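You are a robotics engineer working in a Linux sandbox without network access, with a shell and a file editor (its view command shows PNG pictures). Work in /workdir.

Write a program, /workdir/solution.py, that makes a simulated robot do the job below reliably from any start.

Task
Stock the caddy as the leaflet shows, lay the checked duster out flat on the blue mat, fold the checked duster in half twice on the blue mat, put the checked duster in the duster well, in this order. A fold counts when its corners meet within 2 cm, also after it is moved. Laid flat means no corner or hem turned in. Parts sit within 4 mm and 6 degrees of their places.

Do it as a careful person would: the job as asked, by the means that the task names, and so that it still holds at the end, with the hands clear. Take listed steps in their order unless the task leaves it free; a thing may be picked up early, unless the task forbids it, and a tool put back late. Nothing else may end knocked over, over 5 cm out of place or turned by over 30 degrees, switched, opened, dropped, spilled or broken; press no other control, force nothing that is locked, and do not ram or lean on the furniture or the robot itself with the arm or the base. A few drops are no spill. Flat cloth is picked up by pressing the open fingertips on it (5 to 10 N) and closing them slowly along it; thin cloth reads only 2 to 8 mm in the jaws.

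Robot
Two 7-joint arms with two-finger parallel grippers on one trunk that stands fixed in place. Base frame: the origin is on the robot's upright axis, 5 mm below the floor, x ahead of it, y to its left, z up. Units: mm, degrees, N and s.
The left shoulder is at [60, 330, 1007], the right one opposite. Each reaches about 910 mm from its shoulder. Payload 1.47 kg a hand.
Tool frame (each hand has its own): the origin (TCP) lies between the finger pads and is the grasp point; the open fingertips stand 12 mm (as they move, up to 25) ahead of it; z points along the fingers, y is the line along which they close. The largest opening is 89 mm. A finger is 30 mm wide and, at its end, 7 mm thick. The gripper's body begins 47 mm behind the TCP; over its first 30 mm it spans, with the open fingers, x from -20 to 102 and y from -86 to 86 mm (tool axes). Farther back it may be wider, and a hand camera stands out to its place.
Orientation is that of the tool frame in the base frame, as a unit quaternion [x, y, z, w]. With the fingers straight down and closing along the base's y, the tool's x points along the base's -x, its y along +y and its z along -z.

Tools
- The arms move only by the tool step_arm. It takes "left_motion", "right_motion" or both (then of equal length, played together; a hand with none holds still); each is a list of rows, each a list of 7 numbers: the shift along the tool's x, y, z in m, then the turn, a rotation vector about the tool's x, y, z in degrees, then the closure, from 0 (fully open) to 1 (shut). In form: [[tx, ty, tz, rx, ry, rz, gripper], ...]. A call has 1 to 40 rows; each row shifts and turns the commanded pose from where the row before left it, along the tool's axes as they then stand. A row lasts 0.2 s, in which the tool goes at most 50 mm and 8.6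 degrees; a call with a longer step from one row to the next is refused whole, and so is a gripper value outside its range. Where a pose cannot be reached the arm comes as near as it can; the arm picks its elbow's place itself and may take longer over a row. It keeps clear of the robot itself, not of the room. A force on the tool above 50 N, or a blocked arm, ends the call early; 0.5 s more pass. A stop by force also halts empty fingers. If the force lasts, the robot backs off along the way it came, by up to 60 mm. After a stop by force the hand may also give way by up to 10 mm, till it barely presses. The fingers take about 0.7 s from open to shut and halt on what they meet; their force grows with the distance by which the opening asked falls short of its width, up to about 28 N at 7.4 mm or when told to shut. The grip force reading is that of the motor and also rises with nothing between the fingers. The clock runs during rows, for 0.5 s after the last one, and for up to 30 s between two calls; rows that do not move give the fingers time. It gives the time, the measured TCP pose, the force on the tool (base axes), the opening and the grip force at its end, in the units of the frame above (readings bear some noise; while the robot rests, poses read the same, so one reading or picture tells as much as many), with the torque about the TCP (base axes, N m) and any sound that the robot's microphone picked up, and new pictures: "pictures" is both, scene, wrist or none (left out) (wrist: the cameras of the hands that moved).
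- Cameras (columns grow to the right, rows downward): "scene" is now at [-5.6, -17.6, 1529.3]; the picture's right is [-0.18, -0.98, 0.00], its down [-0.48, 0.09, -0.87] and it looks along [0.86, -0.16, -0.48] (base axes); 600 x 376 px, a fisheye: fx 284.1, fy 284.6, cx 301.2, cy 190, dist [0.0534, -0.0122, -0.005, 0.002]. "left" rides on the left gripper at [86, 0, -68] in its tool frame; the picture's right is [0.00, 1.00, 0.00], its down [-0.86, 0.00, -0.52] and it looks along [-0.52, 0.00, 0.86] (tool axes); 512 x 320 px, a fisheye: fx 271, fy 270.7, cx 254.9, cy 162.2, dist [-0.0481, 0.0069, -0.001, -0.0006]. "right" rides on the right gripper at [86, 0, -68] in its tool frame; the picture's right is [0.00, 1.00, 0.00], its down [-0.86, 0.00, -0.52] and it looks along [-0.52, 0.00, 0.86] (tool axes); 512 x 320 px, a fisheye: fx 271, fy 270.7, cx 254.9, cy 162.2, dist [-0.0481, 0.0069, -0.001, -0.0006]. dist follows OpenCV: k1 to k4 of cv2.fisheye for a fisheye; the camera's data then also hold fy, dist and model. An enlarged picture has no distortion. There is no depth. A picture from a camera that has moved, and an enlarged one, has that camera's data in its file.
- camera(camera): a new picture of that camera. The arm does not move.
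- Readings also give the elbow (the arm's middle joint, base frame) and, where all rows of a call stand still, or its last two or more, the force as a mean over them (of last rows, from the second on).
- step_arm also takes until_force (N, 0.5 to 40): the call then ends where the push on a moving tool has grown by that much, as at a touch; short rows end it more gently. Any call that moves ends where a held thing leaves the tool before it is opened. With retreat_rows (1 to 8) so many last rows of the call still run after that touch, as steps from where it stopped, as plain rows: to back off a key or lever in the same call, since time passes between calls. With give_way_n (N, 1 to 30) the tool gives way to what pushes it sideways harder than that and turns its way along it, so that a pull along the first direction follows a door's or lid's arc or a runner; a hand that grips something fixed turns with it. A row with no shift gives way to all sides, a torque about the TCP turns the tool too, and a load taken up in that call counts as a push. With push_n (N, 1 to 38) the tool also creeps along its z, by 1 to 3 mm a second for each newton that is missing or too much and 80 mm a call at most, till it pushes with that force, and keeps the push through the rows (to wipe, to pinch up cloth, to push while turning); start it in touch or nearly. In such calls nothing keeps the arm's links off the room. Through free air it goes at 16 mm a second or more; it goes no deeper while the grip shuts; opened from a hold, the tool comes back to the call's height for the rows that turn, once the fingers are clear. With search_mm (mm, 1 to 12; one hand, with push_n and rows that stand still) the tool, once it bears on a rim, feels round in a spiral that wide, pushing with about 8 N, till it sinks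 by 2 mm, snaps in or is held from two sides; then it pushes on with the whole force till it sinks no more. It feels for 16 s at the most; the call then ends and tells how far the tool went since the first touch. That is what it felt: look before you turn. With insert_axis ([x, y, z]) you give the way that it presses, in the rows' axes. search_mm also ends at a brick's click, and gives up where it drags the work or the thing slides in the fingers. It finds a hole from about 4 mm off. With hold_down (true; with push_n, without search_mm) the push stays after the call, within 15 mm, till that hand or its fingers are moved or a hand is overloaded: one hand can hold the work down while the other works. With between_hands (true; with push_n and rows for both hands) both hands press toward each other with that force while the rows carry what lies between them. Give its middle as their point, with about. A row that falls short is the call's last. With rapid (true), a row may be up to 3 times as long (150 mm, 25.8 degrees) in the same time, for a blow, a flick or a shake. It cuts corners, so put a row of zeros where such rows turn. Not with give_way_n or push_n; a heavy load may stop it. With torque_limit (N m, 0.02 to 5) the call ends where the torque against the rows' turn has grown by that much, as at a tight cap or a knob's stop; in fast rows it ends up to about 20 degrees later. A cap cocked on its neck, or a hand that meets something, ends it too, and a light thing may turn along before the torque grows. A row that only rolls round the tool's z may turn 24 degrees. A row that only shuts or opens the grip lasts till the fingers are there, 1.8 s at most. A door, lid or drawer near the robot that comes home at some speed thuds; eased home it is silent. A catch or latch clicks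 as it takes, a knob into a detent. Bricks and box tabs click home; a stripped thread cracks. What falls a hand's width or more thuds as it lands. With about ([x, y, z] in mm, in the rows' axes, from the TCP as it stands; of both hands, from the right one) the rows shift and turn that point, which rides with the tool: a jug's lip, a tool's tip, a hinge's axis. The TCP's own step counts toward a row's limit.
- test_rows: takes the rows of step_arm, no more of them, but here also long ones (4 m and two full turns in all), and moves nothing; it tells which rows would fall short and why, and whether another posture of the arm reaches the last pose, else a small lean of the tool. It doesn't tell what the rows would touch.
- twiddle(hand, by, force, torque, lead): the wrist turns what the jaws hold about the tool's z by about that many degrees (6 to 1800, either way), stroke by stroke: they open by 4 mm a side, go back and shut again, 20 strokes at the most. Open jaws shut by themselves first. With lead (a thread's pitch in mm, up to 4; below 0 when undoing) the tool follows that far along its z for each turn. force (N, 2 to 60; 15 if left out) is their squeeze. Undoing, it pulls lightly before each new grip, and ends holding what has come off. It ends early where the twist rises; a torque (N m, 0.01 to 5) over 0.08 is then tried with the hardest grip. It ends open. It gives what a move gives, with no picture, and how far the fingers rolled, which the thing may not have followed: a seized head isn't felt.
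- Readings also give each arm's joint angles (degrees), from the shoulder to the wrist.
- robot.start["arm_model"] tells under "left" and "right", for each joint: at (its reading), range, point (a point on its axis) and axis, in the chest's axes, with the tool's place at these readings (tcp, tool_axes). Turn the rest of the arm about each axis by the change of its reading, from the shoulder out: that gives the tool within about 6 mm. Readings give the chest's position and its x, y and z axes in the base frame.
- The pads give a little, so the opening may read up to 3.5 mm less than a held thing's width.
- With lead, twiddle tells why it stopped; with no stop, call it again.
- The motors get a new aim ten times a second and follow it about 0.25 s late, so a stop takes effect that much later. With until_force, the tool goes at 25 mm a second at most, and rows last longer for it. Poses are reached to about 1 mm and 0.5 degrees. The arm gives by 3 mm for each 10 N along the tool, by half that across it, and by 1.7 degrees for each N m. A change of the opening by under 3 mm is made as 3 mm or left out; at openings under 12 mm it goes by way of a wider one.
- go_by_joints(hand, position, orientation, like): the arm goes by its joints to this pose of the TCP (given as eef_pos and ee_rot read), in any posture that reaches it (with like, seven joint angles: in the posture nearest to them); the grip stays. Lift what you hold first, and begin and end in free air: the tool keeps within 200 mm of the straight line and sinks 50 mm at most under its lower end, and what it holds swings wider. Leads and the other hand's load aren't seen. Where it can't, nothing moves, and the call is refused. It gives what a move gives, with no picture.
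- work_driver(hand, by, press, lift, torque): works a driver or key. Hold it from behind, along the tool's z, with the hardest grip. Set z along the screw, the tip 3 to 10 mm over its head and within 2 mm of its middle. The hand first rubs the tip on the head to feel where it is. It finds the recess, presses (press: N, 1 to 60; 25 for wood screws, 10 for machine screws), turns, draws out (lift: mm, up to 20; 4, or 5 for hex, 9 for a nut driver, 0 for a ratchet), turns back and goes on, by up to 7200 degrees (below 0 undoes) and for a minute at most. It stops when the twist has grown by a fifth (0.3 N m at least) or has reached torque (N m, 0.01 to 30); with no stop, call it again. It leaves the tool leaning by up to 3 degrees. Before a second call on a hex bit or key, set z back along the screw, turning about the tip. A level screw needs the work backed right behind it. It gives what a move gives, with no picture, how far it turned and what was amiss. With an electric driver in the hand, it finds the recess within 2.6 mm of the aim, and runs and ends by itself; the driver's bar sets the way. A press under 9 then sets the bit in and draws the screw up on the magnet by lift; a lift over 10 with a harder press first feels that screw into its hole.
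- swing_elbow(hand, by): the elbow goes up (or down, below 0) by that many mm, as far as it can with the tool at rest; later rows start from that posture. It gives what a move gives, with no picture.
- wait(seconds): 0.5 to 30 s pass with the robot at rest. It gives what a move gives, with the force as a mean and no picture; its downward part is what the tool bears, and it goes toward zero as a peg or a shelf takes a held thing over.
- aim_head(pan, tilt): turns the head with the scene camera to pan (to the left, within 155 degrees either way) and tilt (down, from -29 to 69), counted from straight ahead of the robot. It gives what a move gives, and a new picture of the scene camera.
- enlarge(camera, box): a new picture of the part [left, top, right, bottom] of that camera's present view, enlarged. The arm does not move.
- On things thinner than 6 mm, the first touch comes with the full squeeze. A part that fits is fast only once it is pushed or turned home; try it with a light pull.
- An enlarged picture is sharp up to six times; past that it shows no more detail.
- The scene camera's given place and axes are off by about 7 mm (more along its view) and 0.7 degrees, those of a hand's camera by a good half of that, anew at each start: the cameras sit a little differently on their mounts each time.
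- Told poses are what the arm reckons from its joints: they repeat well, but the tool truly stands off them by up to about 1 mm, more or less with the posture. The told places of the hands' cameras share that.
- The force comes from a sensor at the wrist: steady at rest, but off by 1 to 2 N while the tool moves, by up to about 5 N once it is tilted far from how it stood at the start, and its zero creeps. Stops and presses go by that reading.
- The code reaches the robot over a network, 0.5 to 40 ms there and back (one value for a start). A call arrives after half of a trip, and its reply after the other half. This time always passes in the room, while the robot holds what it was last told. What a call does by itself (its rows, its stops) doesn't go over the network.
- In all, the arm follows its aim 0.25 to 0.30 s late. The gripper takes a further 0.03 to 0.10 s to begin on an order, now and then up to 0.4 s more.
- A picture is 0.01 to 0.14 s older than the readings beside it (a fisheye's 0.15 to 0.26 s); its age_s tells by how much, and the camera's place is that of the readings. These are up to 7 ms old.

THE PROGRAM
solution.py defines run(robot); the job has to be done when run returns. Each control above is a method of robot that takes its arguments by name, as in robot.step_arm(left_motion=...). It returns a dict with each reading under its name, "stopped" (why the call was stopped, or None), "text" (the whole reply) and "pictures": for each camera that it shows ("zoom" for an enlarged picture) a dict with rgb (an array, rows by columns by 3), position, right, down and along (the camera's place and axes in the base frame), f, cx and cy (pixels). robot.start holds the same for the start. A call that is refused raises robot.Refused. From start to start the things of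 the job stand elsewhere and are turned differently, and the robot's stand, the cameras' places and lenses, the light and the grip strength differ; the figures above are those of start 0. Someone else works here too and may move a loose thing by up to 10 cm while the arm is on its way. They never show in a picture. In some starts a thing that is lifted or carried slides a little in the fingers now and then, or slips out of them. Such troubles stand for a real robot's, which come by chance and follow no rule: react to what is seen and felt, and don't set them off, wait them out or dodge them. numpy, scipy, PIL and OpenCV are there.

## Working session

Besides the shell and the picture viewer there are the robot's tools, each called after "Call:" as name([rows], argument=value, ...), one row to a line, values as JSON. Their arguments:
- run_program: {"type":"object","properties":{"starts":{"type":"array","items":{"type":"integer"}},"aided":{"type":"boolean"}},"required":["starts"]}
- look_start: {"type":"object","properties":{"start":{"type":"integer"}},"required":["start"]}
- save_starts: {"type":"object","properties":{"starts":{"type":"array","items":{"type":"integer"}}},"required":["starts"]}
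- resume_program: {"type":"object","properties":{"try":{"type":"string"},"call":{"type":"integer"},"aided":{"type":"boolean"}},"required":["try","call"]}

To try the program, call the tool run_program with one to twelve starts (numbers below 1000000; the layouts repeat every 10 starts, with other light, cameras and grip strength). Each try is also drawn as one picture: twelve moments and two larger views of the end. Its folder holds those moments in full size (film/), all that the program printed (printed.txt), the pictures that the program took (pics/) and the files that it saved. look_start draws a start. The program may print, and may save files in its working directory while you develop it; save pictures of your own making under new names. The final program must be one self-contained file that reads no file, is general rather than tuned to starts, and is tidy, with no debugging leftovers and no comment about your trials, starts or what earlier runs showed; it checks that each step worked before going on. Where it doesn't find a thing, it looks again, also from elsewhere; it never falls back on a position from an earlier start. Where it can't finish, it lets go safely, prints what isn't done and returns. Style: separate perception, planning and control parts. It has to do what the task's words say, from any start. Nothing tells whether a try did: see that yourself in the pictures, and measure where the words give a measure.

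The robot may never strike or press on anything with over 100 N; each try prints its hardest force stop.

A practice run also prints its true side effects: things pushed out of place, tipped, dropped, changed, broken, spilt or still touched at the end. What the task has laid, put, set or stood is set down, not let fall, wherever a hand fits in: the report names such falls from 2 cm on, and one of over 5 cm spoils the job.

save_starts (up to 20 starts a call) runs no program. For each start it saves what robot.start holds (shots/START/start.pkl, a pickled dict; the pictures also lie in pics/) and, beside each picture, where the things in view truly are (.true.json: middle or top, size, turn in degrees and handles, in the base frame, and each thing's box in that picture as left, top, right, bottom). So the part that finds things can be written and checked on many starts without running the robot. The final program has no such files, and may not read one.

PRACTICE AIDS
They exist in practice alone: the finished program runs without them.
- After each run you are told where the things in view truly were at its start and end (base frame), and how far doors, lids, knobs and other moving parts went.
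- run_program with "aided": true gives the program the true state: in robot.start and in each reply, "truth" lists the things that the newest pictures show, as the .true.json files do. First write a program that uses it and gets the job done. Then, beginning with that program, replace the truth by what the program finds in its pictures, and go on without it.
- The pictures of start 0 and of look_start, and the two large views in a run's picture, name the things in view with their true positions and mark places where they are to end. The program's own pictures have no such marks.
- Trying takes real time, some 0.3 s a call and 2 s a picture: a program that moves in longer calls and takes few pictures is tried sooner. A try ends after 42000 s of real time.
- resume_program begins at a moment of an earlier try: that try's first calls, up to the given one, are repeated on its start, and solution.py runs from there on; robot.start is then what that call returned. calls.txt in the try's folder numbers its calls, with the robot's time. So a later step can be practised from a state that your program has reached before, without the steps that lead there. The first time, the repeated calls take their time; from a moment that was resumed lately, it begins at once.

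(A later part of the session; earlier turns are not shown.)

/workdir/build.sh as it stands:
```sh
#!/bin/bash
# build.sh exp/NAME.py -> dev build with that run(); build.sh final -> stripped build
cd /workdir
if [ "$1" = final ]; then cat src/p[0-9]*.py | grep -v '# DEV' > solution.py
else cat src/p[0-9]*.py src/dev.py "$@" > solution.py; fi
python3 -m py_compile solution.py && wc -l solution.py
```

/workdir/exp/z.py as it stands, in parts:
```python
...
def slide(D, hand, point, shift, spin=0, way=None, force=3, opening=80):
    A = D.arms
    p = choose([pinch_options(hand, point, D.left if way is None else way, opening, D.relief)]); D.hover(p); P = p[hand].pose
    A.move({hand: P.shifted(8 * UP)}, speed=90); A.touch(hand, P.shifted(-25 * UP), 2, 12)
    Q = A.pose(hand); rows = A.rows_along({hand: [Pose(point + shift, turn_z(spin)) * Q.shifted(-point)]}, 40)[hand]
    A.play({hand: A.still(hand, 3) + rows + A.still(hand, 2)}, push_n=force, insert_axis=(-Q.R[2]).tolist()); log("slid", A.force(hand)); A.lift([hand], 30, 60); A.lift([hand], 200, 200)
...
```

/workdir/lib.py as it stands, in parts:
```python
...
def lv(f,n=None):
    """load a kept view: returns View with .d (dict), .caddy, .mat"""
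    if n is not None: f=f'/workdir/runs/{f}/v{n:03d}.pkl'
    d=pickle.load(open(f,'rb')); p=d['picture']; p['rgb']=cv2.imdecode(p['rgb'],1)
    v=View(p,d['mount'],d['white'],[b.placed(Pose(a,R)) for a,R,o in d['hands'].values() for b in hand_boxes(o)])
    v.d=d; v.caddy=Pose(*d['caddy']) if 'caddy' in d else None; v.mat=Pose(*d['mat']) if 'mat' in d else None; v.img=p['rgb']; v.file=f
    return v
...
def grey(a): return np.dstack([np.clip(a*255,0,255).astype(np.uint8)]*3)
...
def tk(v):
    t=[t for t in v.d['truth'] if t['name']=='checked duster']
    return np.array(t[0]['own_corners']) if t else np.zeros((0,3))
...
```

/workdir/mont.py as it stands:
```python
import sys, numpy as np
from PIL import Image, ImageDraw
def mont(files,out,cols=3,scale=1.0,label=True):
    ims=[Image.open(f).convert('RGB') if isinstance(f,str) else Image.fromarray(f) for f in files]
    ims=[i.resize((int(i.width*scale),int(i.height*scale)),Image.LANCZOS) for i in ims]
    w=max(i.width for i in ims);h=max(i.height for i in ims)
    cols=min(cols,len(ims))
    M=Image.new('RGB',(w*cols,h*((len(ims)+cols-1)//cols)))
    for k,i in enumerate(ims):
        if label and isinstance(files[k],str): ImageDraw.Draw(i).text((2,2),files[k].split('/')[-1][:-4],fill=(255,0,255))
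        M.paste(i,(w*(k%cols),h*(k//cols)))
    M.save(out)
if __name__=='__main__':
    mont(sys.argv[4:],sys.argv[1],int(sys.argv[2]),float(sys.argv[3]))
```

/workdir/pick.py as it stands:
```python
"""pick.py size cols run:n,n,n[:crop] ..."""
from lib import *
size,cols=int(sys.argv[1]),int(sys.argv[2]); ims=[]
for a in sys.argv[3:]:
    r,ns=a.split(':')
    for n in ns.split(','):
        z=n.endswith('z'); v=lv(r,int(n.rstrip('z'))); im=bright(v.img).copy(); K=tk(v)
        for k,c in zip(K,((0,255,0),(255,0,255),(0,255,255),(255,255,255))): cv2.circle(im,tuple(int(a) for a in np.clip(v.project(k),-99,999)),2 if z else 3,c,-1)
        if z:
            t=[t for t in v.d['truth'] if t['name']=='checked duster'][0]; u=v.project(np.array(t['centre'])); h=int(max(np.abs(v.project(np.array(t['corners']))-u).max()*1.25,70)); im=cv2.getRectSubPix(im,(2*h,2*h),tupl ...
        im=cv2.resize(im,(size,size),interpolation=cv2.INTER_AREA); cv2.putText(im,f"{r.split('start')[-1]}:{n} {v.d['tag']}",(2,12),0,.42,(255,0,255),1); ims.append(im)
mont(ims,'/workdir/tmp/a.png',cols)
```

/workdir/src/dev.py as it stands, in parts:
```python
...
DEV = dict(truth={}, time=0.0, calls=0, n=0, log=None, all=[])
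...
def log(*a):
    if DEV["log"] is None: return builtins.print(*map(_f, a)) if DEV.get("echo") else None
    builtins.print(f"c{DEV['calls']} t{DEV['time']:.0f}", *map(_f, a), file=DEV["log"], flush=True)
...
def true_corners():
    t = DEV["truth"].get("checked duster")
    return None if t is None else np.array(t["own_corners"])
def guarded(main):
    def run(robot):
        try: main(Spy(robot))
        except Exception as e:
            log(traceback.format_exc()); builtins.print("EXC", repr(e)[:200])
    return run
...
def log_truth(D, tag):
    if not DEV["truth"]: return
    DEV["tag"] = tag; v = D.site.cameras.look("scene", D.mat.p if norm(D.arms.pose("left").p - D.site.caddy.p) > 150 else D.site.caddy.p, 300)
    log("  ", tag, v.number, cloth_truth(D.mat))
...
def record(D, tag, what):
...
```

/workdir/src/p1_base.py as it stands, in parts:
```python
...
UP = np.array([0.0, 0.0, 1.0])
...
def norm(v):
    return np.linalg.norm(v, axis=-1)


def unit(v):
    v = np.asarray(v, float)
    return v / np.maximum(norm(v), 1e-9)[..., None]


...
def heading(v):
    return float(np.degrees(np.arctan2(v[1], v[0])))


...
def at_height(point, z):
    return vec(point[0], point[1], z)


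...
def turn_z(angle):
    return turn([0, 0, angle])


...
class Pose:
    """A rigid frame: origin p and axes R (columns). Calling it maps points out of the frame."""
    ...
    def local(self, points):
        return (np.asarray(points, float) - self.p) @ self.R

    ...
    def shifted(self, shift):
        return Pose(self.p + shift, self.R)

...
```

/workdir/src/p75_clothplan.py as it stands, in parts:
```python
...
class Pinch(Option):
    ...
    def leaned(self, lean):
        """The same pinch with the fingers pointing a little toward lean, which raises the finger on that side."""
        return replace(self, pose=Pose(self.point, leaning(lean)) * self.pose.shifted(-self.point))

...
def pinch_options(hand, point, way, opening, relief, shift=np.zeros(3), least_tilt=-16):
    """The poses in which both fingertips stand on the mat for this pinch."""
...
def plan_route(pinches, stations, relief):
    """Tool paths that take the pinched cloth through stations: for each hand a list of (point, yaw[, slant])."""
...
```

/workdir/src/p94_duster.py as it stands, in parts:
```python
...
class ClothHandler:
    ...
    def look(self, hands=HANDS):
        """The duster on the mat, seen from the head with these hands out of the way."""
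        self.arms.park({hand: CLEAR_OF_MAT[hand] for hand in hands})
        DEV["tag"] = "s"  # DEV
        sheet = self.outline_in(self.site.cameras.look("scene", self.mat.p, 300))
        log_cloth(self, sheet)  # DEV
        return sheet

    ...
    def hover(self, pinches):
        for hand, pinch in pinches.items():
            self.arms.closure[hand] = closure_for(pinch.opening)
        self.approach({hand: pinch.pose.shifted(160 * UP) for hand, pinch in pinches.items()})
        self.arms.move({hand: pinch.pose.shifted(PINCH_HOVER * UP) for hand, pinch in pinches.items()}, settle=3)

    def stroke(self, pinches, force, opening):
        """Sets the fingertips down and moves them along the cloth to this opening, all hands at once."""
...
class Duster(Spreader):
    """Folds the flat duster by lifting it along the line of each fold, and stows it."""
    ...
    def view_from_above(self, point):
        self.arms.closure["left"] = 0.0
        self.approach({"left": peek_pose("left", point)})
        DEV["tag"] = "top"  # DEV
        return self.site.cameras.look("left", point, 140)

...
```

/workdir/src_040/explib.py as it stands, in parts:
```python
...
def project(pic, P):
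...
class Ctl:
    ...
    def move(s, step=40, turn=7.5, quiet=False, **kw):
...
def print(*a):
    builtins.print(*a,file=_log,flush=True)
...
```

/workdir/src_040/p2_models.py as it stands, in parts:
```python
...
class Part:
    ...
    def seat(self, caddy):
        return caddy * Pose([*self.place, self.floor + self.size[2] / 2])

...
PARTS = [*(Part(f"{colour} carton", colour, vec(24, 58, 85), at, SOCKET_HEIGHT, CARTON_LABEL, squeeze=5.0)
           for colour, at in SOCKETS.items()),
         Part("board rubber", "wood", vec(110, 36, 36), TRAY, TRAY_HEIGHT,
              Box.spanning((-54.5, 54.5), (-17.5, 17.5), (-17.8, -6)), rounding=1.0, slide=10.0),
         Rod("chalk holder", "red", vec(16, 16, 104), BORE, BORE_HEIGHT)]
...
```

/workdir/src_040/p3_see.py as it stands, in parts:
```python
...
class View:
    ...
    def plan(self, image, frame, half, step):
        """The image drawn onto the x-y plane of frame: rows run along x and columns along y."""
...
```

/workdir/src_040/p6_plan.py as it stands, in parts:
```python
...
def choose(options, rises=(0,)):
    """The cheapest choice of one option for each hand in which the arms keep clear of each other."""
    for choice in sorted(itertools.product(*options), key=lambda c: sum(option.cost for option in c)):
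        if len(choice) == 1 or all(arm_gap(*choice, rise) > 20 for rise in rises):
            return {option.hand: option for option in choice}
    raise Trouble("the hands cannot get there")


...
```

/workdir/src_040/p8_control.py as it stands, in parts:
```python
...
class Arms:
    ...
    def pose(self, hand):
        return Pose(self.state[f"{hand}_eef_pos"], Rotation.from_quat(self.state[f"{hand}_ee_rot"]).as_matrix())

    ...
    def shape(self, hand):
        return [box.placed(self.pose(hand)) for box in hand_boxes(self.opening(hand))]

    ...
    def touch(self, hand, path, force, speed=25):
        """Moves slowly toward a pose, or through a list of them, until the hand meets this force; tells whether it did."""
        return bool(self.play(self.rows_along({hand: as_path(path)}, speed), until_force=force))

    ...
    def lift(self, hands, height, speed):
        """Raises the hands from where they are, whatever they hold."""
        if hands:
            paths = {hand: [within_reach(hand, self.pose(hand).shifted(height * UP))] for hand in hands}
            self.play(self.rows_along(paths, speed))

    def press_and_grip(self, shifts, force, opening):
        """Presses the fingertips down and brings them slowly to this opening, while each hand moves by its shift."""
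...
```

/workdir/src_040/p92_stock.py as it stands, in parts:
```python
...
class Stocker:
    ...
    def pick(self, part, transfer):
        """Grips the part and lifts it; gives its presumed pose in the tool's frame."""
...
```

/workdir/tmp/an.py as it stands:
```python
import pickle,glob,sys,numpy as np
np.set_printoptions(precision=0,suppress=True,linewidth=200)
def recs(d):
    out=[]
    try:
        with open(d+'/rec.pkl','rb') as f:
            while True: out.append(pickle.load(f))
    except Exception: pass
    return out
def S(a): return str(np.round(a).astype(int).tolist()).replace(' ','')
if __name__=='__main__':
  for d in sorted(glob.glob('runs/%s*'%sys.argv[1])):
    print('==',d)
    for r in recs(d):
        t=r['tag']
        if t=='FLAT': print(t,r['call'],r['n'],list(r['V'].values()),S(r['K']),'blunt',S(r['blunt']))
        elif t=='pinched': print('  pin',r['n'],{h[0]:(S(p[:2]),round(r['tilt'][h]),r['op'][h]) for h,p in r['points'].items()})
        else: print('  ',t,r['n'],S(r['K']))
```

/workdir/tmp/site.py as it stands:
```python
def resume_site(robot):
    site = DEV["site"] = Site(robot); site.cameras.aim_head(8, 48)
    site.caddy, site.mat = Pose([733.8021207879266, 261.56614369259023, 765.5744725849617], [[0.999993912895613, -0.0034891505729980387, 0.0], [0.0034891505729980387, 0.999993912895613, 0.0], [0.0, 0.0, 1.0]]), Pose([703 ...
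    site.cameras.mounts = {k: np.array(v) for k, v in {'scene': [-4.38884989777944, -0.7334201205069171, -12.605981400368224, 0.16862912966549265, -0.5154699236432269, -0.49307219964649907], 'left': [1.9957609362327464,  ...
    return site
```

Call:
resume_program(try="057_start54", call=231, aided=true)

```text
start 54: the program ran to its end; ended at 560 s after 41 calls; force stops 0; side effects: none; picture: runs/060_start54/film.png
truly, at the start (base frame, mm): chalk carton middle [520.0, 564.0, 801.0], turned 79.0 degrees; chalk carton middle [561.0, 451.0, 801.0], turned -90.0 degrees; chalk carton middle [553.0, 174.0, 801.0], turned 165.0 degrees; chalk carton middle [562.0, 275.0, 801.0], turned -90.0 degrees; board rubber middle [626.0, 75.0, 776.0], turned 177.0 degrees; chalk holder middle [716.0, 105.0, 810.0], turned -90.0 degrees; checked duster middle [763.0, -196.0, 764.0], its own corners [[747.0, -144.0, 748.0], [671.0, -176.0, 763.0], [808.0, -312.0, 748.0], [799.0, -149.0, 753.0]], 29% lying open; blue mat top [705.0, -169.0, 747.0], turned -90.0 degrees; duster well top [735.0, 260.0, 763.0], turned -90.0 degrees; caddy kit board middle [687.0, 331.0, 765.0], turned -90.0 degrees; blackboard caddy middle [735.0, 331.0, 776.0], turned -90.0 degrees
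truly, at the end (base frame, mm): chalk carton middle [758.0, 475.0, 806.0], turned 90.0 degrees; chalk carton middle [653.0, 475.0, 806.0], turned -90.0 degrees; chalk carton middle [810.0, 475.0, 806.0], turned -90.0 degrees; chalk carton middle [705.0, 475.0, 806.0], turned -90.0 degrees; board rubber middle [780.0, 398.0, 781.0], turned -90.0 degrees; chalk holder middle [666.0, 397.0, 817.0], turned -77.0 degrees; checked duster middle [636.0, -197.0, 757.0], its own corners [[653.0, -162.0, 752.0], [550.0, -142.0, 754.0], [564.0, -116.0, 748.0], [613.0, -159.0, 755.0]], 22% lying open; blue mat top [705.0, -169.0, 747.0], turned -90.0 degrees; duster well top [735.0, 261.0, 763.0], turned -90.0 degrees; blackboard set leaflet middle [1027.0, -139.0, 880.0], turned -80.0 degrees
```

```bash
cd /workdir; tail -n +4 runs/060_start54/log.txt | cut -c1-250
```

```text
c12 t505 slid [ 1.5 -0.5  3.2]
c16 t511    slid 3 [[-210,146,-27],[47,141,-2],[55,152,7],[-221,154,-23]] open 0.48 top 7
c18 t518 bent [[5 24 56 125 71 -56 37] [16 -6 12 158 28 -33 76]]
c19 t521 low [[32 61 36 124 50 -82 67] [28 50 12 154 27 -86 93]]
c20 t523 in [[30 60 34 120 47 -77 65] [26 49 10 150 23 -80 90]]
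c23 t526 gripped [0.00 2.30] [[-0.5 -0.5  0. ] [ 0.5 -1.   0.2]]
c24 t526    gripped 6 [[-208,142,-31],[36,134,-2],[45,144,7],[-219,145,-31]] open 0.45 top 7
c28 t536 far [[28 72 18 73 34 -53 55] [16 59 4 102 9 -59 84]]
c30 t538    half 9 [[-24,42,1],[-128,4,6],[-133,32,-2],[-51,47,3]] open 0.18 top 120
c33 t542    down 11 [[-32,0,2],[-130,27,6],[-116,52,-2],[-70,7,4]] open 0.22 top 32
c35 t548    off right [ 533.2 -270.9  962.1  -79.8   59.    10.6] 3.36 0.36 414.44 [1.00 -6.20 0.20 163.30 -13.10 -37.30 96.20] []
c35 t548 up [[43 48 36 81 82 -63 19] [1 -6 0 163 -13 -37 96]]
c36 t552    restore left [ 43.  48.  36.  81.  82. -63.  19.] [-10.  14.   3.  81.  -1.  85.  -7.] None
c37 t555    restore right [  1.  -6.   0. 163. -13. -37.  96.] [-28.  15.  -0.  77.   0.  89. -28.] None
c39 t556 LOOK 12 share 0.24 [ 62 132 200 213] rag 19 | [[-51,6,2],[-154,26,4],[-140,52,-2],[-91,9,5]] open 0.22 top 32
c39 t556 RESULT F2 105.00
c40 t560    off left [ 592.3 -158.   866.2  -42.5   14.7  -13.5] 3.39 0.26 69.97 [30.40 43.70 16.40 79.00 -16.70 39.30 9.50] []
```

```bash
cd /workdir && python3 pick.py 300 4 060_start54:3z,4,5,6
```

```text
(no output)
```

View /workdir/tmp/a.png

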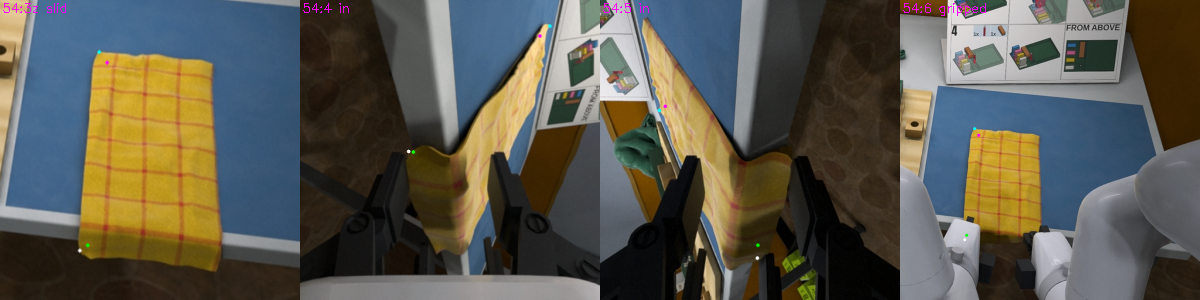

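```bash
cd /workdir; cat > tmp/an3.py <<'E'
import sys; sys.path.insert(0,'tmp')
from an import *
for d in sorted(glob.glob('runs/%s*'%sys.argv[1])):
    R=recs(d)
    for i,r in enumerate(R):
        if r['tag']=='F1' and R[i+1]['tag']=='pinched':
            F=R[i-2]['K']; K=r['K']; P=R[i+1]['K']; top=F[:,0]>0; far=K[:,0]>0
            o=[np.flatnonzero((top==t)&(far==f))[0] for f in (0,1) for t in (1,0)]
            pl=R[i+1]['points']['left']
            print(d[-2:],r['V']['op2'],'near top/low',S((P-K)[o[:2],:2]),'far',S((P-K)[o[2:],:2]),'inside top/low',S([K[top,1].mean()-pl[1],K[~top,1].mean()-pl[1]]),list(R[i+1]['op'].values()))
E
python3 tmp/an3.py 054
```

```text
60 44 near top/low [[18,-1],[18,-1]] far [[-24,5],[-23,5]] inside top/low [18,12] [4.1, 2.8]
60 34 near top/low [[22,7],[20,8]] far [[-10,-9],[-3,-14]] inside top/low [16,8] [2.0, 3.6]
60 44 near top/low [[19,-14],[16,-8]] far [[-12,-24],[-12,-26]] inside top/low [13,1] [3.6, 2.4]
61 44 near top/low [[29,12],[19,3]] far [[-23,5],[-20,2]] inside top/low [-1,16] [3.9, 3.6]
62 34 near top/low [[18,11],[16,13]] far [[-18,-3],[-16,-2]] inside top/low [13,10] [3.6, 0.0]
63 44 near top/low [[21,-1],[21,0]] far [[-32,3],[-17,0]] inside top/low [13,10] [4.0, 2.8]
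63 44 near top/low [[25,-4],[21,-3]] far [[-23,3],[-17,2]] inside top/low [13,10] [4.0, 2.4]
63 34 near top/low [[18,-2],[15,-6]] far [[-17,-3],[-15,-3]] inside top/low [9,9] [3.6, 2.0]
63 44 near top/low [[22,3],[19,3]] far [[-20,1],[-18,1]] inside top/low [17,7] [5.2, 3.6]
64 44 near top/low [[39,5],[22,3]] far [[-22,-4],[-21,-5]] inside top/low [16,13] [4.0, 2.8]
64 34 near top/low [[21,6],[20,10]] far [[-9,-11],[-8,-11]] inside top/low [15,10] [2.8, 3.2]
65 44 near top/low [[27,8],[24,7]] far [[-19,1],[-13,1]] inside top/low [12,11] [2.4, 3.1]
65 34 near top/low [[14,1],[15,1]] far [[-18,0],[-17,1]] inside top/low [11,8] [2.4, 4.3]
66 44 near top/low [[18,-1],[17,-2]] far [[-18,0],[-14,-3]] inside top/low [6,2] [4.8, 3.2]
67 34 near top/low [[18,-1],[20,-2]] far [[-15,-1],[-16,0]] inside top/low [1,13] [2.1, 5.2]
67 44 near top/low [[29,-1],[22,-1]] far [[-20,-4],[-11,-4]] inside top/low [12,-4] [4.4, 3.1]
68 34 near top/low [[18,-8],[17,-6]] far [[-16,-1],[-2,-7]] inside top/low [10,-10] [2.4, 2.8]
69 34 near top/low [[20,2],[18,3]] far [[-11,-3],[-10,-2]] inside top/low [14,6] [4.0, 2.9]
69 44 near top/low [[21,1],[15,4]] far [[-13,-5],[-14,-4]] inside top/low [15,8] [4.0, 4.4]
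```

```bash
cd /workdir && cat > exp/g5.py <<'E'
def main(robot):
    site = resume_site(robot); site.parts = {p: p.seat(site.caddy) for p in PARTS}; D = Duster(site); A = D.arms; M = D.mat
    for at, shift, f, op, way in (((-30, 110), (0, -10), 2, 80, D.ahead), ((-30, 110), (0, -10), 8, 80, D.ahead), ((-30, 40), (0, -10), 2, 80, D.ahead), ((-30, 110), (0, 20), 1, 80, D.ahead),
                            ((40, 115), (-10, 0), 2, 0, D.ahead), ((-150, 115), (10, 0), 2, 0, D.ahead), ((-150, 115), (0, -10), 2, 0, D.ahead)):
        K = true_corners(); slide(D, "left", M([*at, 0]), M.R @ [*shift, 0], way=way, force=f, opening=op); log_truth(D, "x"); log("MOVED", at, shift, f, op, str((true_corners() - K).astype(int).tolist()))
run = guarded(main)
E
./build.sh tmp/site.py exp/z.py exp/g5.py
```

```text
2442 solution.py
```

Call:
resume_program(try="057_start54", call=231, aided=true)

```text
start 54: the program ran to its end; ended at 581 s after 61 calls; force stops 0; side effects: none; picture: runs/061_start54/film.png
truly, at the start (base frame, mm): chalk carton middle [520.0, 564.0, 801.0], turned 79.0 degrees; chalk carton middle [561.0, 451.0, 801.0], turned -90.0 degrees; chalk carton middle [553.0, 174.0, 801.0], turned 165.0 degrees; chalk carton middle [562.0, 275.0, 801.0], turned -90.0 degrees; board rubber middle [626.0, 75.0, 776.0], turned 177.0 degrees; chalk holder middle [716.0, 105.0, 810.0], turned -90.0 degrees; checked duster middle [763.0, -196.0, 764.0], its own corners [[747.0, -144.0, 748.0], [671.0, -176.0, 763.0], [808.0, -312.0, 748.0], [799.0, -149.0, 753.0]], 29% lying open; blue mat top [705.0, -169.0, 747.0], turned -90.0 degrees; duster well top [735.0, 260.0, 763.0], turned -90.0 degrees; caddy kit board middle [687.0, 331.0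, 765.0], turned -90.0 degrees; blackboard caddy middle [735.0, 331.0, 776.0], turned -90.0 degrees
truly, at the end (base frame, mm): chalk carton middle [758.0, 475.0, 806.0], turned 90.0 degrees; chalk carton middle [653.0, 475.0, 806.0], turned -90.0 degrees; chalk carton middle [810.0, 475.0, 806.0], turned -90.0 degrees; chalk carton middle [705.0, 475.0, 806.0], turned -90.0 degrees; board rubber middle [780.0, 398.0, 781.0], turned -90.0 degrees; chalk holder middle [666.0, 397.0, 817.0], turned -77.0 degrees; checked duster middle [676.0, -85.0, 749.0], its own corners [[537.0, -32.0, 748.0], [800.0, -23.0, 748.0], [809.0, -13.0, 756.0], [534.0, -26.0, 751.0]], 49% lying open; blue mat top [705.0, -169.0, 747.0], turned -90.0 degrees; duster well top [735.0, 261.0, 763.0], turned -90.0 degrees
```

```bash
cd /workdir; grep -E "MOVED|slid|Err|Troub" runs/061_start54/log.txt | cut -c1-250
```

```text
c10 t503 slid [-0.6  0.   2.5]
c13 t506 MOVED [-30 110] [0 -10] 2 80 [[5, -4, 0], [-4, -3, 0], [-5, -2, -1], [6, -3, 0]]
c18 t516 slid [-1.1  1.6  7.8]
c21 t519 MOVED [-30 110] [0 -10] 8 80 [[3, -6, 0], [0, -6, 0], [0, -5, 0], [3, -6, 0]]
c26 t528 slid [-0.7  0.9  2.5]
c29 t531 MOVED [-30 40] [0 -10] 2 80 [[0, -4, 0], [0, -5, 0], [0, -7, 0], [0, -8, 1]]
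c34 t541 slid [ 0.  -0.1  0.5]
c37 t544 MOVED [-30 110] [0 20] 1 80 [[-3, 14, 0], [3, 12, 0], [4, 12, 0], [-4, 14, 0]]
c42 t554 slid [ 0.4 -0.4  2.5]
c45 t557 MOVED [40 115] [-10 0] 2 0 [[0, 0, 0], [-10, 5, 0], [-10, 5, 0], [0, 0, 0]]
c50 t566 slid [-1.5  0.   2.8]
c53 t569 MOVED [-150 115] [10 0] 2 0 [[3, -1, 0], [0, 0, 0], [0, 0, 0], [3, 0, 0]]
c58 t578 slid [-0.3  0.9  2.4]
c61 t581 MOVED [-150 115] [0 -10] 2 0 [[-4, -8, 0], [0, 0, 0], [0, 0, 0], [-4, -8, 0]]
```

```bash
cd /workdir; cp exp/z.py exp/z_face.py; cat > exp/z.py <<'E'
def zfold(D, strip, op=34, tail=7, lean=0, force=7, inset=(18, 10), y=None, tag="F2", back=38):
    A, M = D.arms, D.mat; c = [k.p for k in strip.corners]
    way = unit(c[1] + c[2] - c[0] - c[3]); line = np.cross(UP, way); depth = op + tail
    ends = {"left": c[3] - inset[0] * line + depth * way, "right": c[0] + inset[1] * line + depth * way}
    options = [pinch_options(h, p, way, op, D.relief, op / 2 * way, least_tilt=-24) for h, p in ends.items()]
    for p in itertools.chain(*options): p.cost += p.tilt ** 2 * (p.hand == "left")
    P = {h: p.leaned(lean * way) for h, p in choose(options).items()}
    K0 = true_corners(); held = np.argsort(K0[:, 0])[:2]; free = np.argsort(K0[:, 0])[2:]
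    D.hover(P); D.stroke(P, force, 0); record(D, "pinched", P)
    mid = (ends["left"] + ends["right"]) / 2; m = M.local(mid); y = m[1] if y is None else y; spin = M.yaw - heading(way)
    def route(points, spin=spin):
        return plan_route(P, {h: [(M(q) + turn_z(spin) @ (p.point - mid), p.yaw + spin, (p.tilt, 0)) for q in points] for h, p in P.items()}, D.relief)
    A.move(route([(m[0] + 20, m[1], 120), (m[0] + 60, y, 275), (-245, y, 275), (-245, y, 190), (-120, y, 100), (0, y, 75), (85, y, 75), (-15, y, 105)]), speed=110, loaded=True, settle=3)
    log_truth(D, "half"); DEV["tag"] = "free"; f = true_corners()[free].mean(0); D.site.cameras.look("left", f, 90)
    t = M.local(f + turn_z(spin) @ (mid - K0[held].mean(0)))
    A.move(route([(t[0] + 50, t[1], 60), (t[0] + 15, t[1], 25), (t[0], t[1], 14)]), speed=70, settle=3); log_truth(D, "down")
    for h in P: A.touch(h, A.pose(h).shifted(-25 * UP), 2, speed=12)
    A.press_and_grip({h: -back / 2 * D.ahead for h in P}, 4, back); A.lift(P, 30, 50); A.lift(P, 150, 200)
    square = D.look(); record(D, tag, square); D.view_from_above(square.middle); return square
E
./build.sh tmp/site.py exp/z.py exp/g4.py
```

```text
2418 solution.py
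```

Call:
resume_program(try="057_start54", call=231, aided=true)

```text
start 54: the program ran to its end; ended at 518 s after 16 calls; force stops 0; side effects: chalk cloth is still touched; picture: runs/062_start54/film.png
truly, at the start (base frame, mm): chalk carton middle [520.0, 564.0, 801.0], turned 79.0 degrees; chalk carton middle [561.0, 451.0, 801.0], turned -90.0 degrees; chalk carton middle [553.0, 174.0, 801.0], turned 165.0 degrees; chalk carton middle [562.0, 275.0, 801.0], turned -90.0 degrees; board rubber middle [626.0, 75.0, 776.0], turned 177.0 degrees; chalk holder middle [716.0, 105.0, 810.0], turned -90.0 degrees; checked duster middle [763.0, -196.0, 764.0], its own corners [[747.0, -144.0, 748.0], [671.0, -176.0, 763.0], [808.0, -312.0, 748.0], [799.0, -149.0, 753.0]], 29% lying open; blue mat top [705.0, -169.0, 747.0], turned -90.0 degrees; duster well top [735.0, 260.0, 763.0], turned -90.0 degrees; caddy kit board middle [687.0, 331.0, 765.0], turned -90.0 degrees; blackboard caddy middle [735.0, 331.0, 776.0], turned -90.0 degrees
truly, at the end (base frame, mm): chalk carton middle [758.0, 475.0, 806.0], turned 90.0 degrees; chalk carton middle [653.0, 475.0, 806.0], turned -90.0 degrees; chalk carton middle [810.0, 475.0, 806.0], turned -90.0 degrees; chalk carton middle [705.0, 475.0, 806.0], turned -90.0 degrees; board rubber middle [780.0, 398.0, 781.0], turned -90.0 degrees; chalk holder middle [666.0, 397.0, 817.0], turned -77.0 degrees; checked duster middle [669.0, -127.0, 763.0], its own corners [[694.0, -88.0, 756.0], [525.0, -189.0, 753.0], [553.0, -30.0, 748.0], [790.0, -54.0, 760.0]], 46% lying open; blue mat top [705.0, -169.0, 747.0], turned -90.0 degrees; duster well top [735.0, 261.0, 763.0], turned -90.0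 degrees; blackboard set leaflet middle [1027.0, -139.0, 880.0], turned -80.0 degrees; blackboard caddy middle [735.0, 332.0, 776.0], turned -90.0 degrees; caddy kit board middle [687.0, 331.0, 765.0], turned -90.0 degrees; school t-shirt middle [976.0, 278.0, 783.0], its own corners (two of the hem, then the upper outer ends) [[896.0, 282.0, 749.0], [971.0, 300.0, 749.0], [993.0, 179.0, 748.0], [915.0, 350.0, 750.0]], the middle of its top edge [1068.0, 225.0, 749.0], 17% lying open
EXC Trouble('a move was stopped in row 40 (left hand): the held thing left the tool; the commanded pose is now the measured one')
```

```bash
cd /workdir; tail -n +4 runs/062_start54/log.txt | cut -c1-190; python3 pick.py 300 4 062_start54:3z,4z,5,8z
```

```text
c14 t509 gather 2 [[left [-135.6  140.5] [91.  0.  0.] 34 1.30] [right [-131.6   20.2] [-89.  -0.  24.] 34 2.60]] [[-1.8 -1.1  7.4] [-0.7  0.5  7.4]]
c15 t509    pinched 3 [[-148,146,-2],[102,141,-2],[111,152,7],[-150,155,-2]] open 0.46 top 22
c16 t518    STOPPED: stopped in row 40 (left hand): the held thing left the tool; the commanded pose is now the measured one [[-0.4 -0.2 -0.4] [ 0.3 -0.8 -0.2]]
c16 t518 Traceback (most recent call last):
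  File "solution.py", line 2353, in run
    try: main(Spy(robot))
         ~~~~^^^^^^^^^^^^
  File "solution.py", line 2417, in main
    zfold(D, D.look())
    ~~~~~^^^^^^^^^^^^^
  File "solution.py", line 2408, in zfold
    A.move(route([(m[0] + 20, m[1], 120), (m[0] + 60, y, 275), (-245, y, 275), (-245, y, 190), (-120, y, 100), (0, y, 75), (85, y, 75), (-15, y, 105)]), speed=110, loaded=True, settle=3)
    ~~~~~~^^^^^^^^^^^^^^^^^^^^^^^^^^^^^^^^^^^^^^^^^^^^^^^^^^^^^^^^^^^^^^^^^^^^^^^^^^^^^^^^^^^^^^^^^^^^^^^^^^^^^^^^^^^^^^^^^^^^^^^^^^^^^^^^^^^^^^^^^^^^^^^^^^^^^^^^^^^^^^^^^^^^^^^^^^^^^^^^
  File "solution.py", line 1620, in move
    raise Trouble(f"a move was {stopped}")
<run_path>.Trouble: a move was stopped in row 40 (left hand): the held thing left the tool; the commanded pose is now the measured one
Traceback (most recent call last):
  File "/workdir/pick.py", line 7, in <module>
    z=n.endswith('z'); v=lv(r,int(n.rstrip('z'))); im=bright(v.img).copy(); K=tk(v)
                         ~~^^^^^^^^^^^^^^^^^^^^^^
  File "/workdir/lib.py", line 11, in lv
    d=pickle.load(open(f,'rb')); p=d['picture']; p['rgb']=cv2.imdecode(p['rgb'],1)
                  ~~~~^^^^^^^^
FileNotFoundError: [Errno 2] No such file or directory: '/workdir/runs/062_start54/v004.pkl'
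```

View /workdir/tmp/a.png

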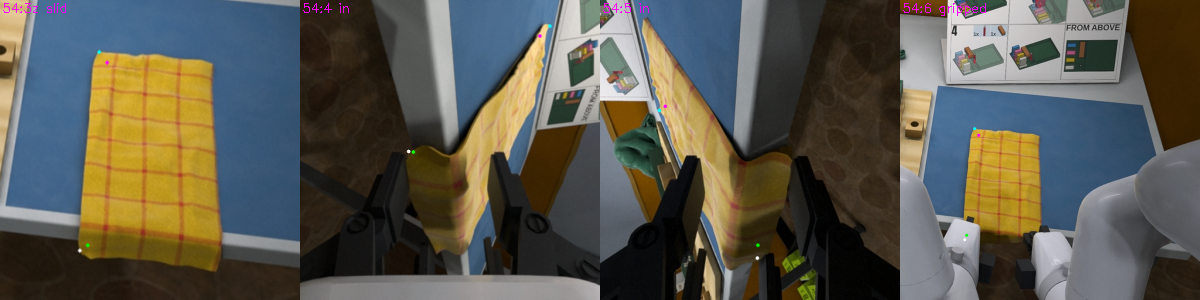

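```bash
cd /workdir && cat > tmp/an4.py <<'E'
import sys; sys.path.insert(0,'tmp')
from an import *
for d in sorted(glob.glob('runs/%s*'%sys.argv[1])):
    R=recs(d)
    for i,r in enumerate(R[:-1]):
        if r['tag']=='FLAT' and R[i+1]['tag']=='pinched':
            K=r['K']; q=R[i+1]; P=q['K']; out=[]
            for h,s in (('left',1),('right',-1)):
                f=np.argmax(K[:,0]+s*K[:,1]); n=np.argmax(-K[:,0]+s*K[:,1]); p=q['points'][h]; w=(K[f]-K[n])*[1,1,0]; w/=np.linalg.norm(w)
                out.append(f"{h[0]} before {(p-K[n])@w:.0f}/{(K[f]-p)@w:.0f} after {(p-P[n])@w:.0f}/{(P[f]-p)@w:.0f} r{q['op'][h]}")
            print(d[-2:],r['V']['op1'],'top',round(q['top']),out)
E
python3 tmp/an4.py 054 | sort -k2,2n; python3 - <<'E'
from lib import *
ims=[]
for r,n in (('054_start62',136),('054_start62',146),('055_start54',3)):
    v=lv(r,n); K=tk(v); c=np.array(v.img.shape[1::-1])/2; k=K[min(range(4),key=lambda i:norm(v.project(K[i])-c))]
    fr=Pose(at_height(k+60*unit(K.mean(0)-k),v.mat.p[2]),v.mat.R); im=v.plan(v.rgb,fr,(55,55),0.28)[::-1,::-1]
    g=im[...,0].astype(np.float32); g=cv2.GaussianBlur(g,(0,0),1.2); g=g/cv2.GaussianBlur(g,(0,0),14)
    ims.append(grey((g-1)*6+.5))
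mont(ims,'tmp/a.png',3)
E
```

```text
60 32 top 23 ['l before 149/143 after 115/132 r2.4', 'r before 145/140 after 129/128 r2.4']
61 32 top 24 ['l before 141/125 after 128/113 r2.5', 'r before 151/135 after 141/123 r1.7']
64 32 top 21 ['l before 145/135 after 137/141 r0.0', 'r before 147/132 after 130/108 r2.0']
64 32 top 26 ['l before 145/137 after 128/125 r2.5', 'r before 146/141 after 132/128 r2.5']
65 32 top 17 ['l before 145/138 after 129/123 r2.4', 'r before 150/137 after 128/130 r1.6']
66 32 top 20 ['l before 149/138 after 127/126 r2.6', 'r before 148/134 after 137/143 r0.0']
67 32 top 15 ['l before 149/137 after 126/128 r2.1', 'r before 146/142 after 122/129 r2.1']
68 32 top 21 ['l before 146/133 after 128/117 r2.4', 'r before 138/137 after 126/145 r0.0']
68 32 top 23 ['l before 142/135 after 128/124 r2.4', 'r before 142/138 after 127/124 r2.4']
60 42 top 27 ['l before 143/142 after 127/126 r2.4', 'r before 144/144 after 125/128 r2.4']
60 42 top 29 ['l before 144/138 after 124/117 r2.4', 'r before 139/142 after 122/126 r2.4']
62 42 top 27 ['l before 145/140 after 125/121 r2.9', 'r before 149/140 after 127/130 r2.3']
62 42 top 36 ['l before 151/137 after 119/112 r2.3', 'r before 150/139 after 150/125 r0.0']
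63 42 top 20 ['l before 140/133 after 124/123 r2.4', 'r before 140/146 after 122/126 r2.4']
63 42 top 21 ['l before 142/142 after 122/126 r2.4', 'r before 138/147 after 121/129 r2.4']
63 42 top 22 ['l before 148/141 after 129/126 r2.4', 'r before 150/140 after 130/125 r2.4']
63 42 top 22 ['l before 151/138 after 129/125 r2.4', 'r before 140/139 after 121/125 r2.4']
64 42 top 29 ['l before 147/140 after 127/129 r2.5', 'r before 148/144 after 129/130 r2.5']
65 42 top 25 ['l before 146/139 after 128/125 r2.9', 'r before 147/139 after 128/126 r2.4']
66 42 top 23 ['l before 142/135 after 117/116 r2.9', 'r before 143/139 after 128/125 r2.6']
67 42 top 21 ['l before 152/134 after 134/114 r2.3', 'r before 151/139 after 128/126 r2.3']
69 42 top 29 ['l before 145/138 after 125/128 r2.3', 'r before 145/135 after 126/127 r2.3']
69 42 top 31 ['l before 145/137 after 126/126 r2.3', 'r before 149/139 after 130/125 r2.3']
```

View /workdir/tmp/a.png

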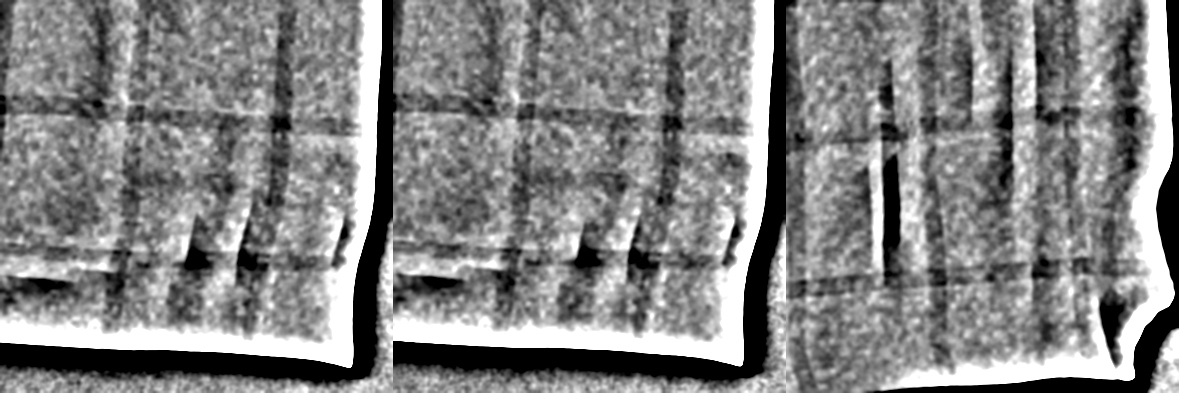

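```bash
cd /workdir; sed -i 's/zfold(D, D.look().*/zfold(D, D.look(), op=52, tail=-6, lean=9)/' exp/g4.py; ./build.sh tmp/site.py exp/z.py exp/g4.py; cat > last.sh <<'E'
#!/bin/bash
# last.sh [views] : log of the newest run and a montage
cd /workdir; r=$(ls runs | tail -1); echo $r; tail -n +4 runs/$r/log.txt | grep -vE '^    |^  File|restore| off ' | cut -c1-${2:-170}; [ -n "$1" ] && python3 pick.py 300 4 $r:$1 2>&1 | tail -1
E
chmod +x last.sh
```

```text
2418 solution.py
```

Call:
resume_program(try="057_start54", call=231, aided=true)

```text
start 54: the program ran to its end; ended at 546 s after 30 calls; force stops 0; side effects: none; picture: runs/063_start54/film.png
truly, at the start (base frame, mm): chalk carton middle [520.0, 564.0, 801.0], turned 79.0 degrees; chalk carton middle [561.0, 451.0, 801.0], turned -90.0 degrees; chalk carton middle [553.0, 174.0, 801.0], turned 165.0 degrees; chalk carton middle [562.0, 275.0, 801.0], turned -90.0 degrees; board rubber middle [626.0, 75.0, 776.0], turned 177.0 degrees; chalk holder middle [716.0, 105.0, 810.0], turned -90.0 degrees; checked duster middle [763.0, -196.0, 764.0], its own corners [[747.0, -144.0, 748.0], [671.0, -176.0, 763.0], [808.0, -312.0, 748.0], [799.0, -149.0, 753.0]], 29% lying open; blue mat top [705.0, -169.0, 747.0], turned -90.0 degrees; duster well top [735.0, 260.0, 763.0], turned -90.0 degrees; caddy kit board middle [687.0, 331.0, 765.0], turned -90.0 degrees; blackboard caddy middle [735.0, 331.0, 776.0], turned -90.0 degrees
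truly, at the end (base frame, mm): chalk carton middle [758.0, 475.0, 806.0], turned 90.0 degrees; chalk carton middle [653.0, 475.0, 806.0], turned -90.0 degrees; chalk carton middle [810.0, 475.0, 806.0], turned -90.0 degrees; chalk carton middle [705.0, 475.0, 806.0], turned -90.0 degrees; board rubber middle [780.0, 398.0, 781.0], turned -90.0 degrees; chalk holder middle [666.0, 397.0, 817.0], turned -77.0 degrees; checked duster middle [612.0, -108.0, 753.0], its own corners [[620.0, -67.0, 749.0], [509.0, -118.0, 753.0], [568.0, 22.0, 748.0], [568.0, -52.0, 750.0]], 35% lying open; blue mat top [705.0, -169.0, 747.0], turned -90.0 degrees; duster well top [735.0, 261.0, 763.0], turned -90.0 degrees; caddy kit board middle [687.0, 331.0, 765.0], turned -90.0 degrees; blackboard caddy middle [735.0, 332.0, 776.0], turned -90.0 degrees
```

```bash
cd /workdir && ./last.sh; sed -i 's/zfold(D, D.look().*/zfold(D, D.look(), op=44, tail=22, lean=0)/' exp/g4.py; ./build.sh tmp/site.py exp/z.py exp/g4.py
```

```text
063_start54
c14 t509 gather 2 [[left [-130.7  140.6] [91.  9.  0.] 52 2.00] [right [-126.5   20.3] [-87.   8.  24.] 52 2.00]] [[-2.  -0.3  6.9] [-2.  -1.7  7.9]]
c15 t509    pinched 3 [[-141,148,-2],[108,141,-2],[117,152,7],[-131,151,8]] open 0.45 top 21
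c18 t522    half 4 [[-49,75,4],[-187,42,3],[-145,184,-2],[-18,151,106]] open 0.41 top 119
c21 t526    down 6 [[-82,99,-1],[-190,43,3],[-140,186,-2],[-126,113,13]] open 0.34 top 26
c28 t542 LOOK 7 share 0.38 [197 187 126 211] rag 10 | [[-83,101,-1],[-195,50,3],[-135,190,-2],[-135,116,0]] open 0.35 top 22
c28 t542 RESULT F2 152.00
2418 solution.py
```

Call:
resume_program(try="057_start54", call=231, aided=true)

```text
start 54: the program ran to its end; ended at 543 s after 30 calls; force stops 0; side effects: none; picture: runs/064_start54/film.png
truly, at the start (base frame, mm): chalk carton middle [520.0, 564.0, 801.0], turned 79.0 degrees; chalk carton middle [561.0, 451.0, 801.0], turned -90.0 degrees; chalk carton middle [553.0, 174.0, 801.0], turned 165.0 degrees; chalk carton middle [562.0, 275.0, 801.0], turned -90.0 degrees; board rubber middle [626.0, 75.0, 776.0], turned 177.0 degrees; chalk holder middle [716.0, 105.0, 810.0], turned -90.0 degrees; checked duster middle [763.0, -196.0, 764.0], its own corners [[747.0, -144.0, 748.0], [671.0, -176.0, 763.0], [808.0, -312.0, 748.0], [799.0, -149.0, 753.0]], 29% lying open; blue mat top [705.0, -169.0, 747.0], turned -90.0 degrees; duster well top [735.0, 260.0, 763.0], turned -90.0 degrees; caddy kit board middle [687.0, 331.0, 765.0], turned -90.0 degrees; blackboard caddy middle [735.0, 331.0, 776.0], turned -90.0 degrees
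truly, at the end (base frame, mm): chalk carton middle [758.0, 475.0, 806.0], turned 90.0 degrees; chalk carton middle [653.0, 475.0, 806.0], turned -90.0 degrees; chalk carton middle [810.0, 475.0, 806.0], turned -90.0 degrees; chalk carton middle [705.0, 475.0, 806.0], turned -90.0 degrees; board rubber middle [780.0, 398.0, 781.0], turned -90.0 degrees; chalk holder middle [666.0, 397.0, 817.0], turned -77.0 degrees; checked duster middle [670.0, -108.0, 754.0], its own corners [[667.0, -114.0, 750.0], [579.0, -89.0, 753.0], [618.0, 1.0, 748.0], [677.0, -48.0, 751.0]], 30% lying open; blue mat top [705.0, -169.0, 747.0], turned -90.0 degrees; duster well top [735.0, 261.0, 763.0], turned -90.0 degrees; blackboard set leaflet middle [1027.0, -139.0, 880.0], turned -80.0 degrees; caddy kit board middle [687.0, 331.0, 765.0], turned -90.0 degrees; blackboard caddy middle [735.0, 332.0, 776.0], turned -90.0 degrees
```

```bash
cd /workdir && ./last.sh
```

```text
064_start54
c14 t509 gather 2 [[left [-110.6  140.7] [91.  0.  0.] 44 2.30] [right [-106.6   20.4] [-89.  -0.  24.] 44 3.60]] [[-2.   0.   7.8] [0.2 0.2 5.8]]
c15 t509    pinched 3 [[-142,145,-2],[104,143,-2],[113,154,7],[-137,153,0]] open 0.44 top 25
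c18 t521    half 4 [[-30,56,8],[-126,73,3],[-95,166,-2],[-23,153,80]] open 0.29 top 121
c21 t525    down 6 [[-38,52,0],[-126,74,3],[-92,167,-2],[-29,119,-1]] open 0.29 top 29
c28 t539 LOOK 7 share 0.32 [179 168 128 187] rag 14 | [[-37,54,0],[-124,79,3],[-85,169,-2],[-26,120,1]] open 0.3 top 25
c28 t539 RESULT F2 125.00
```

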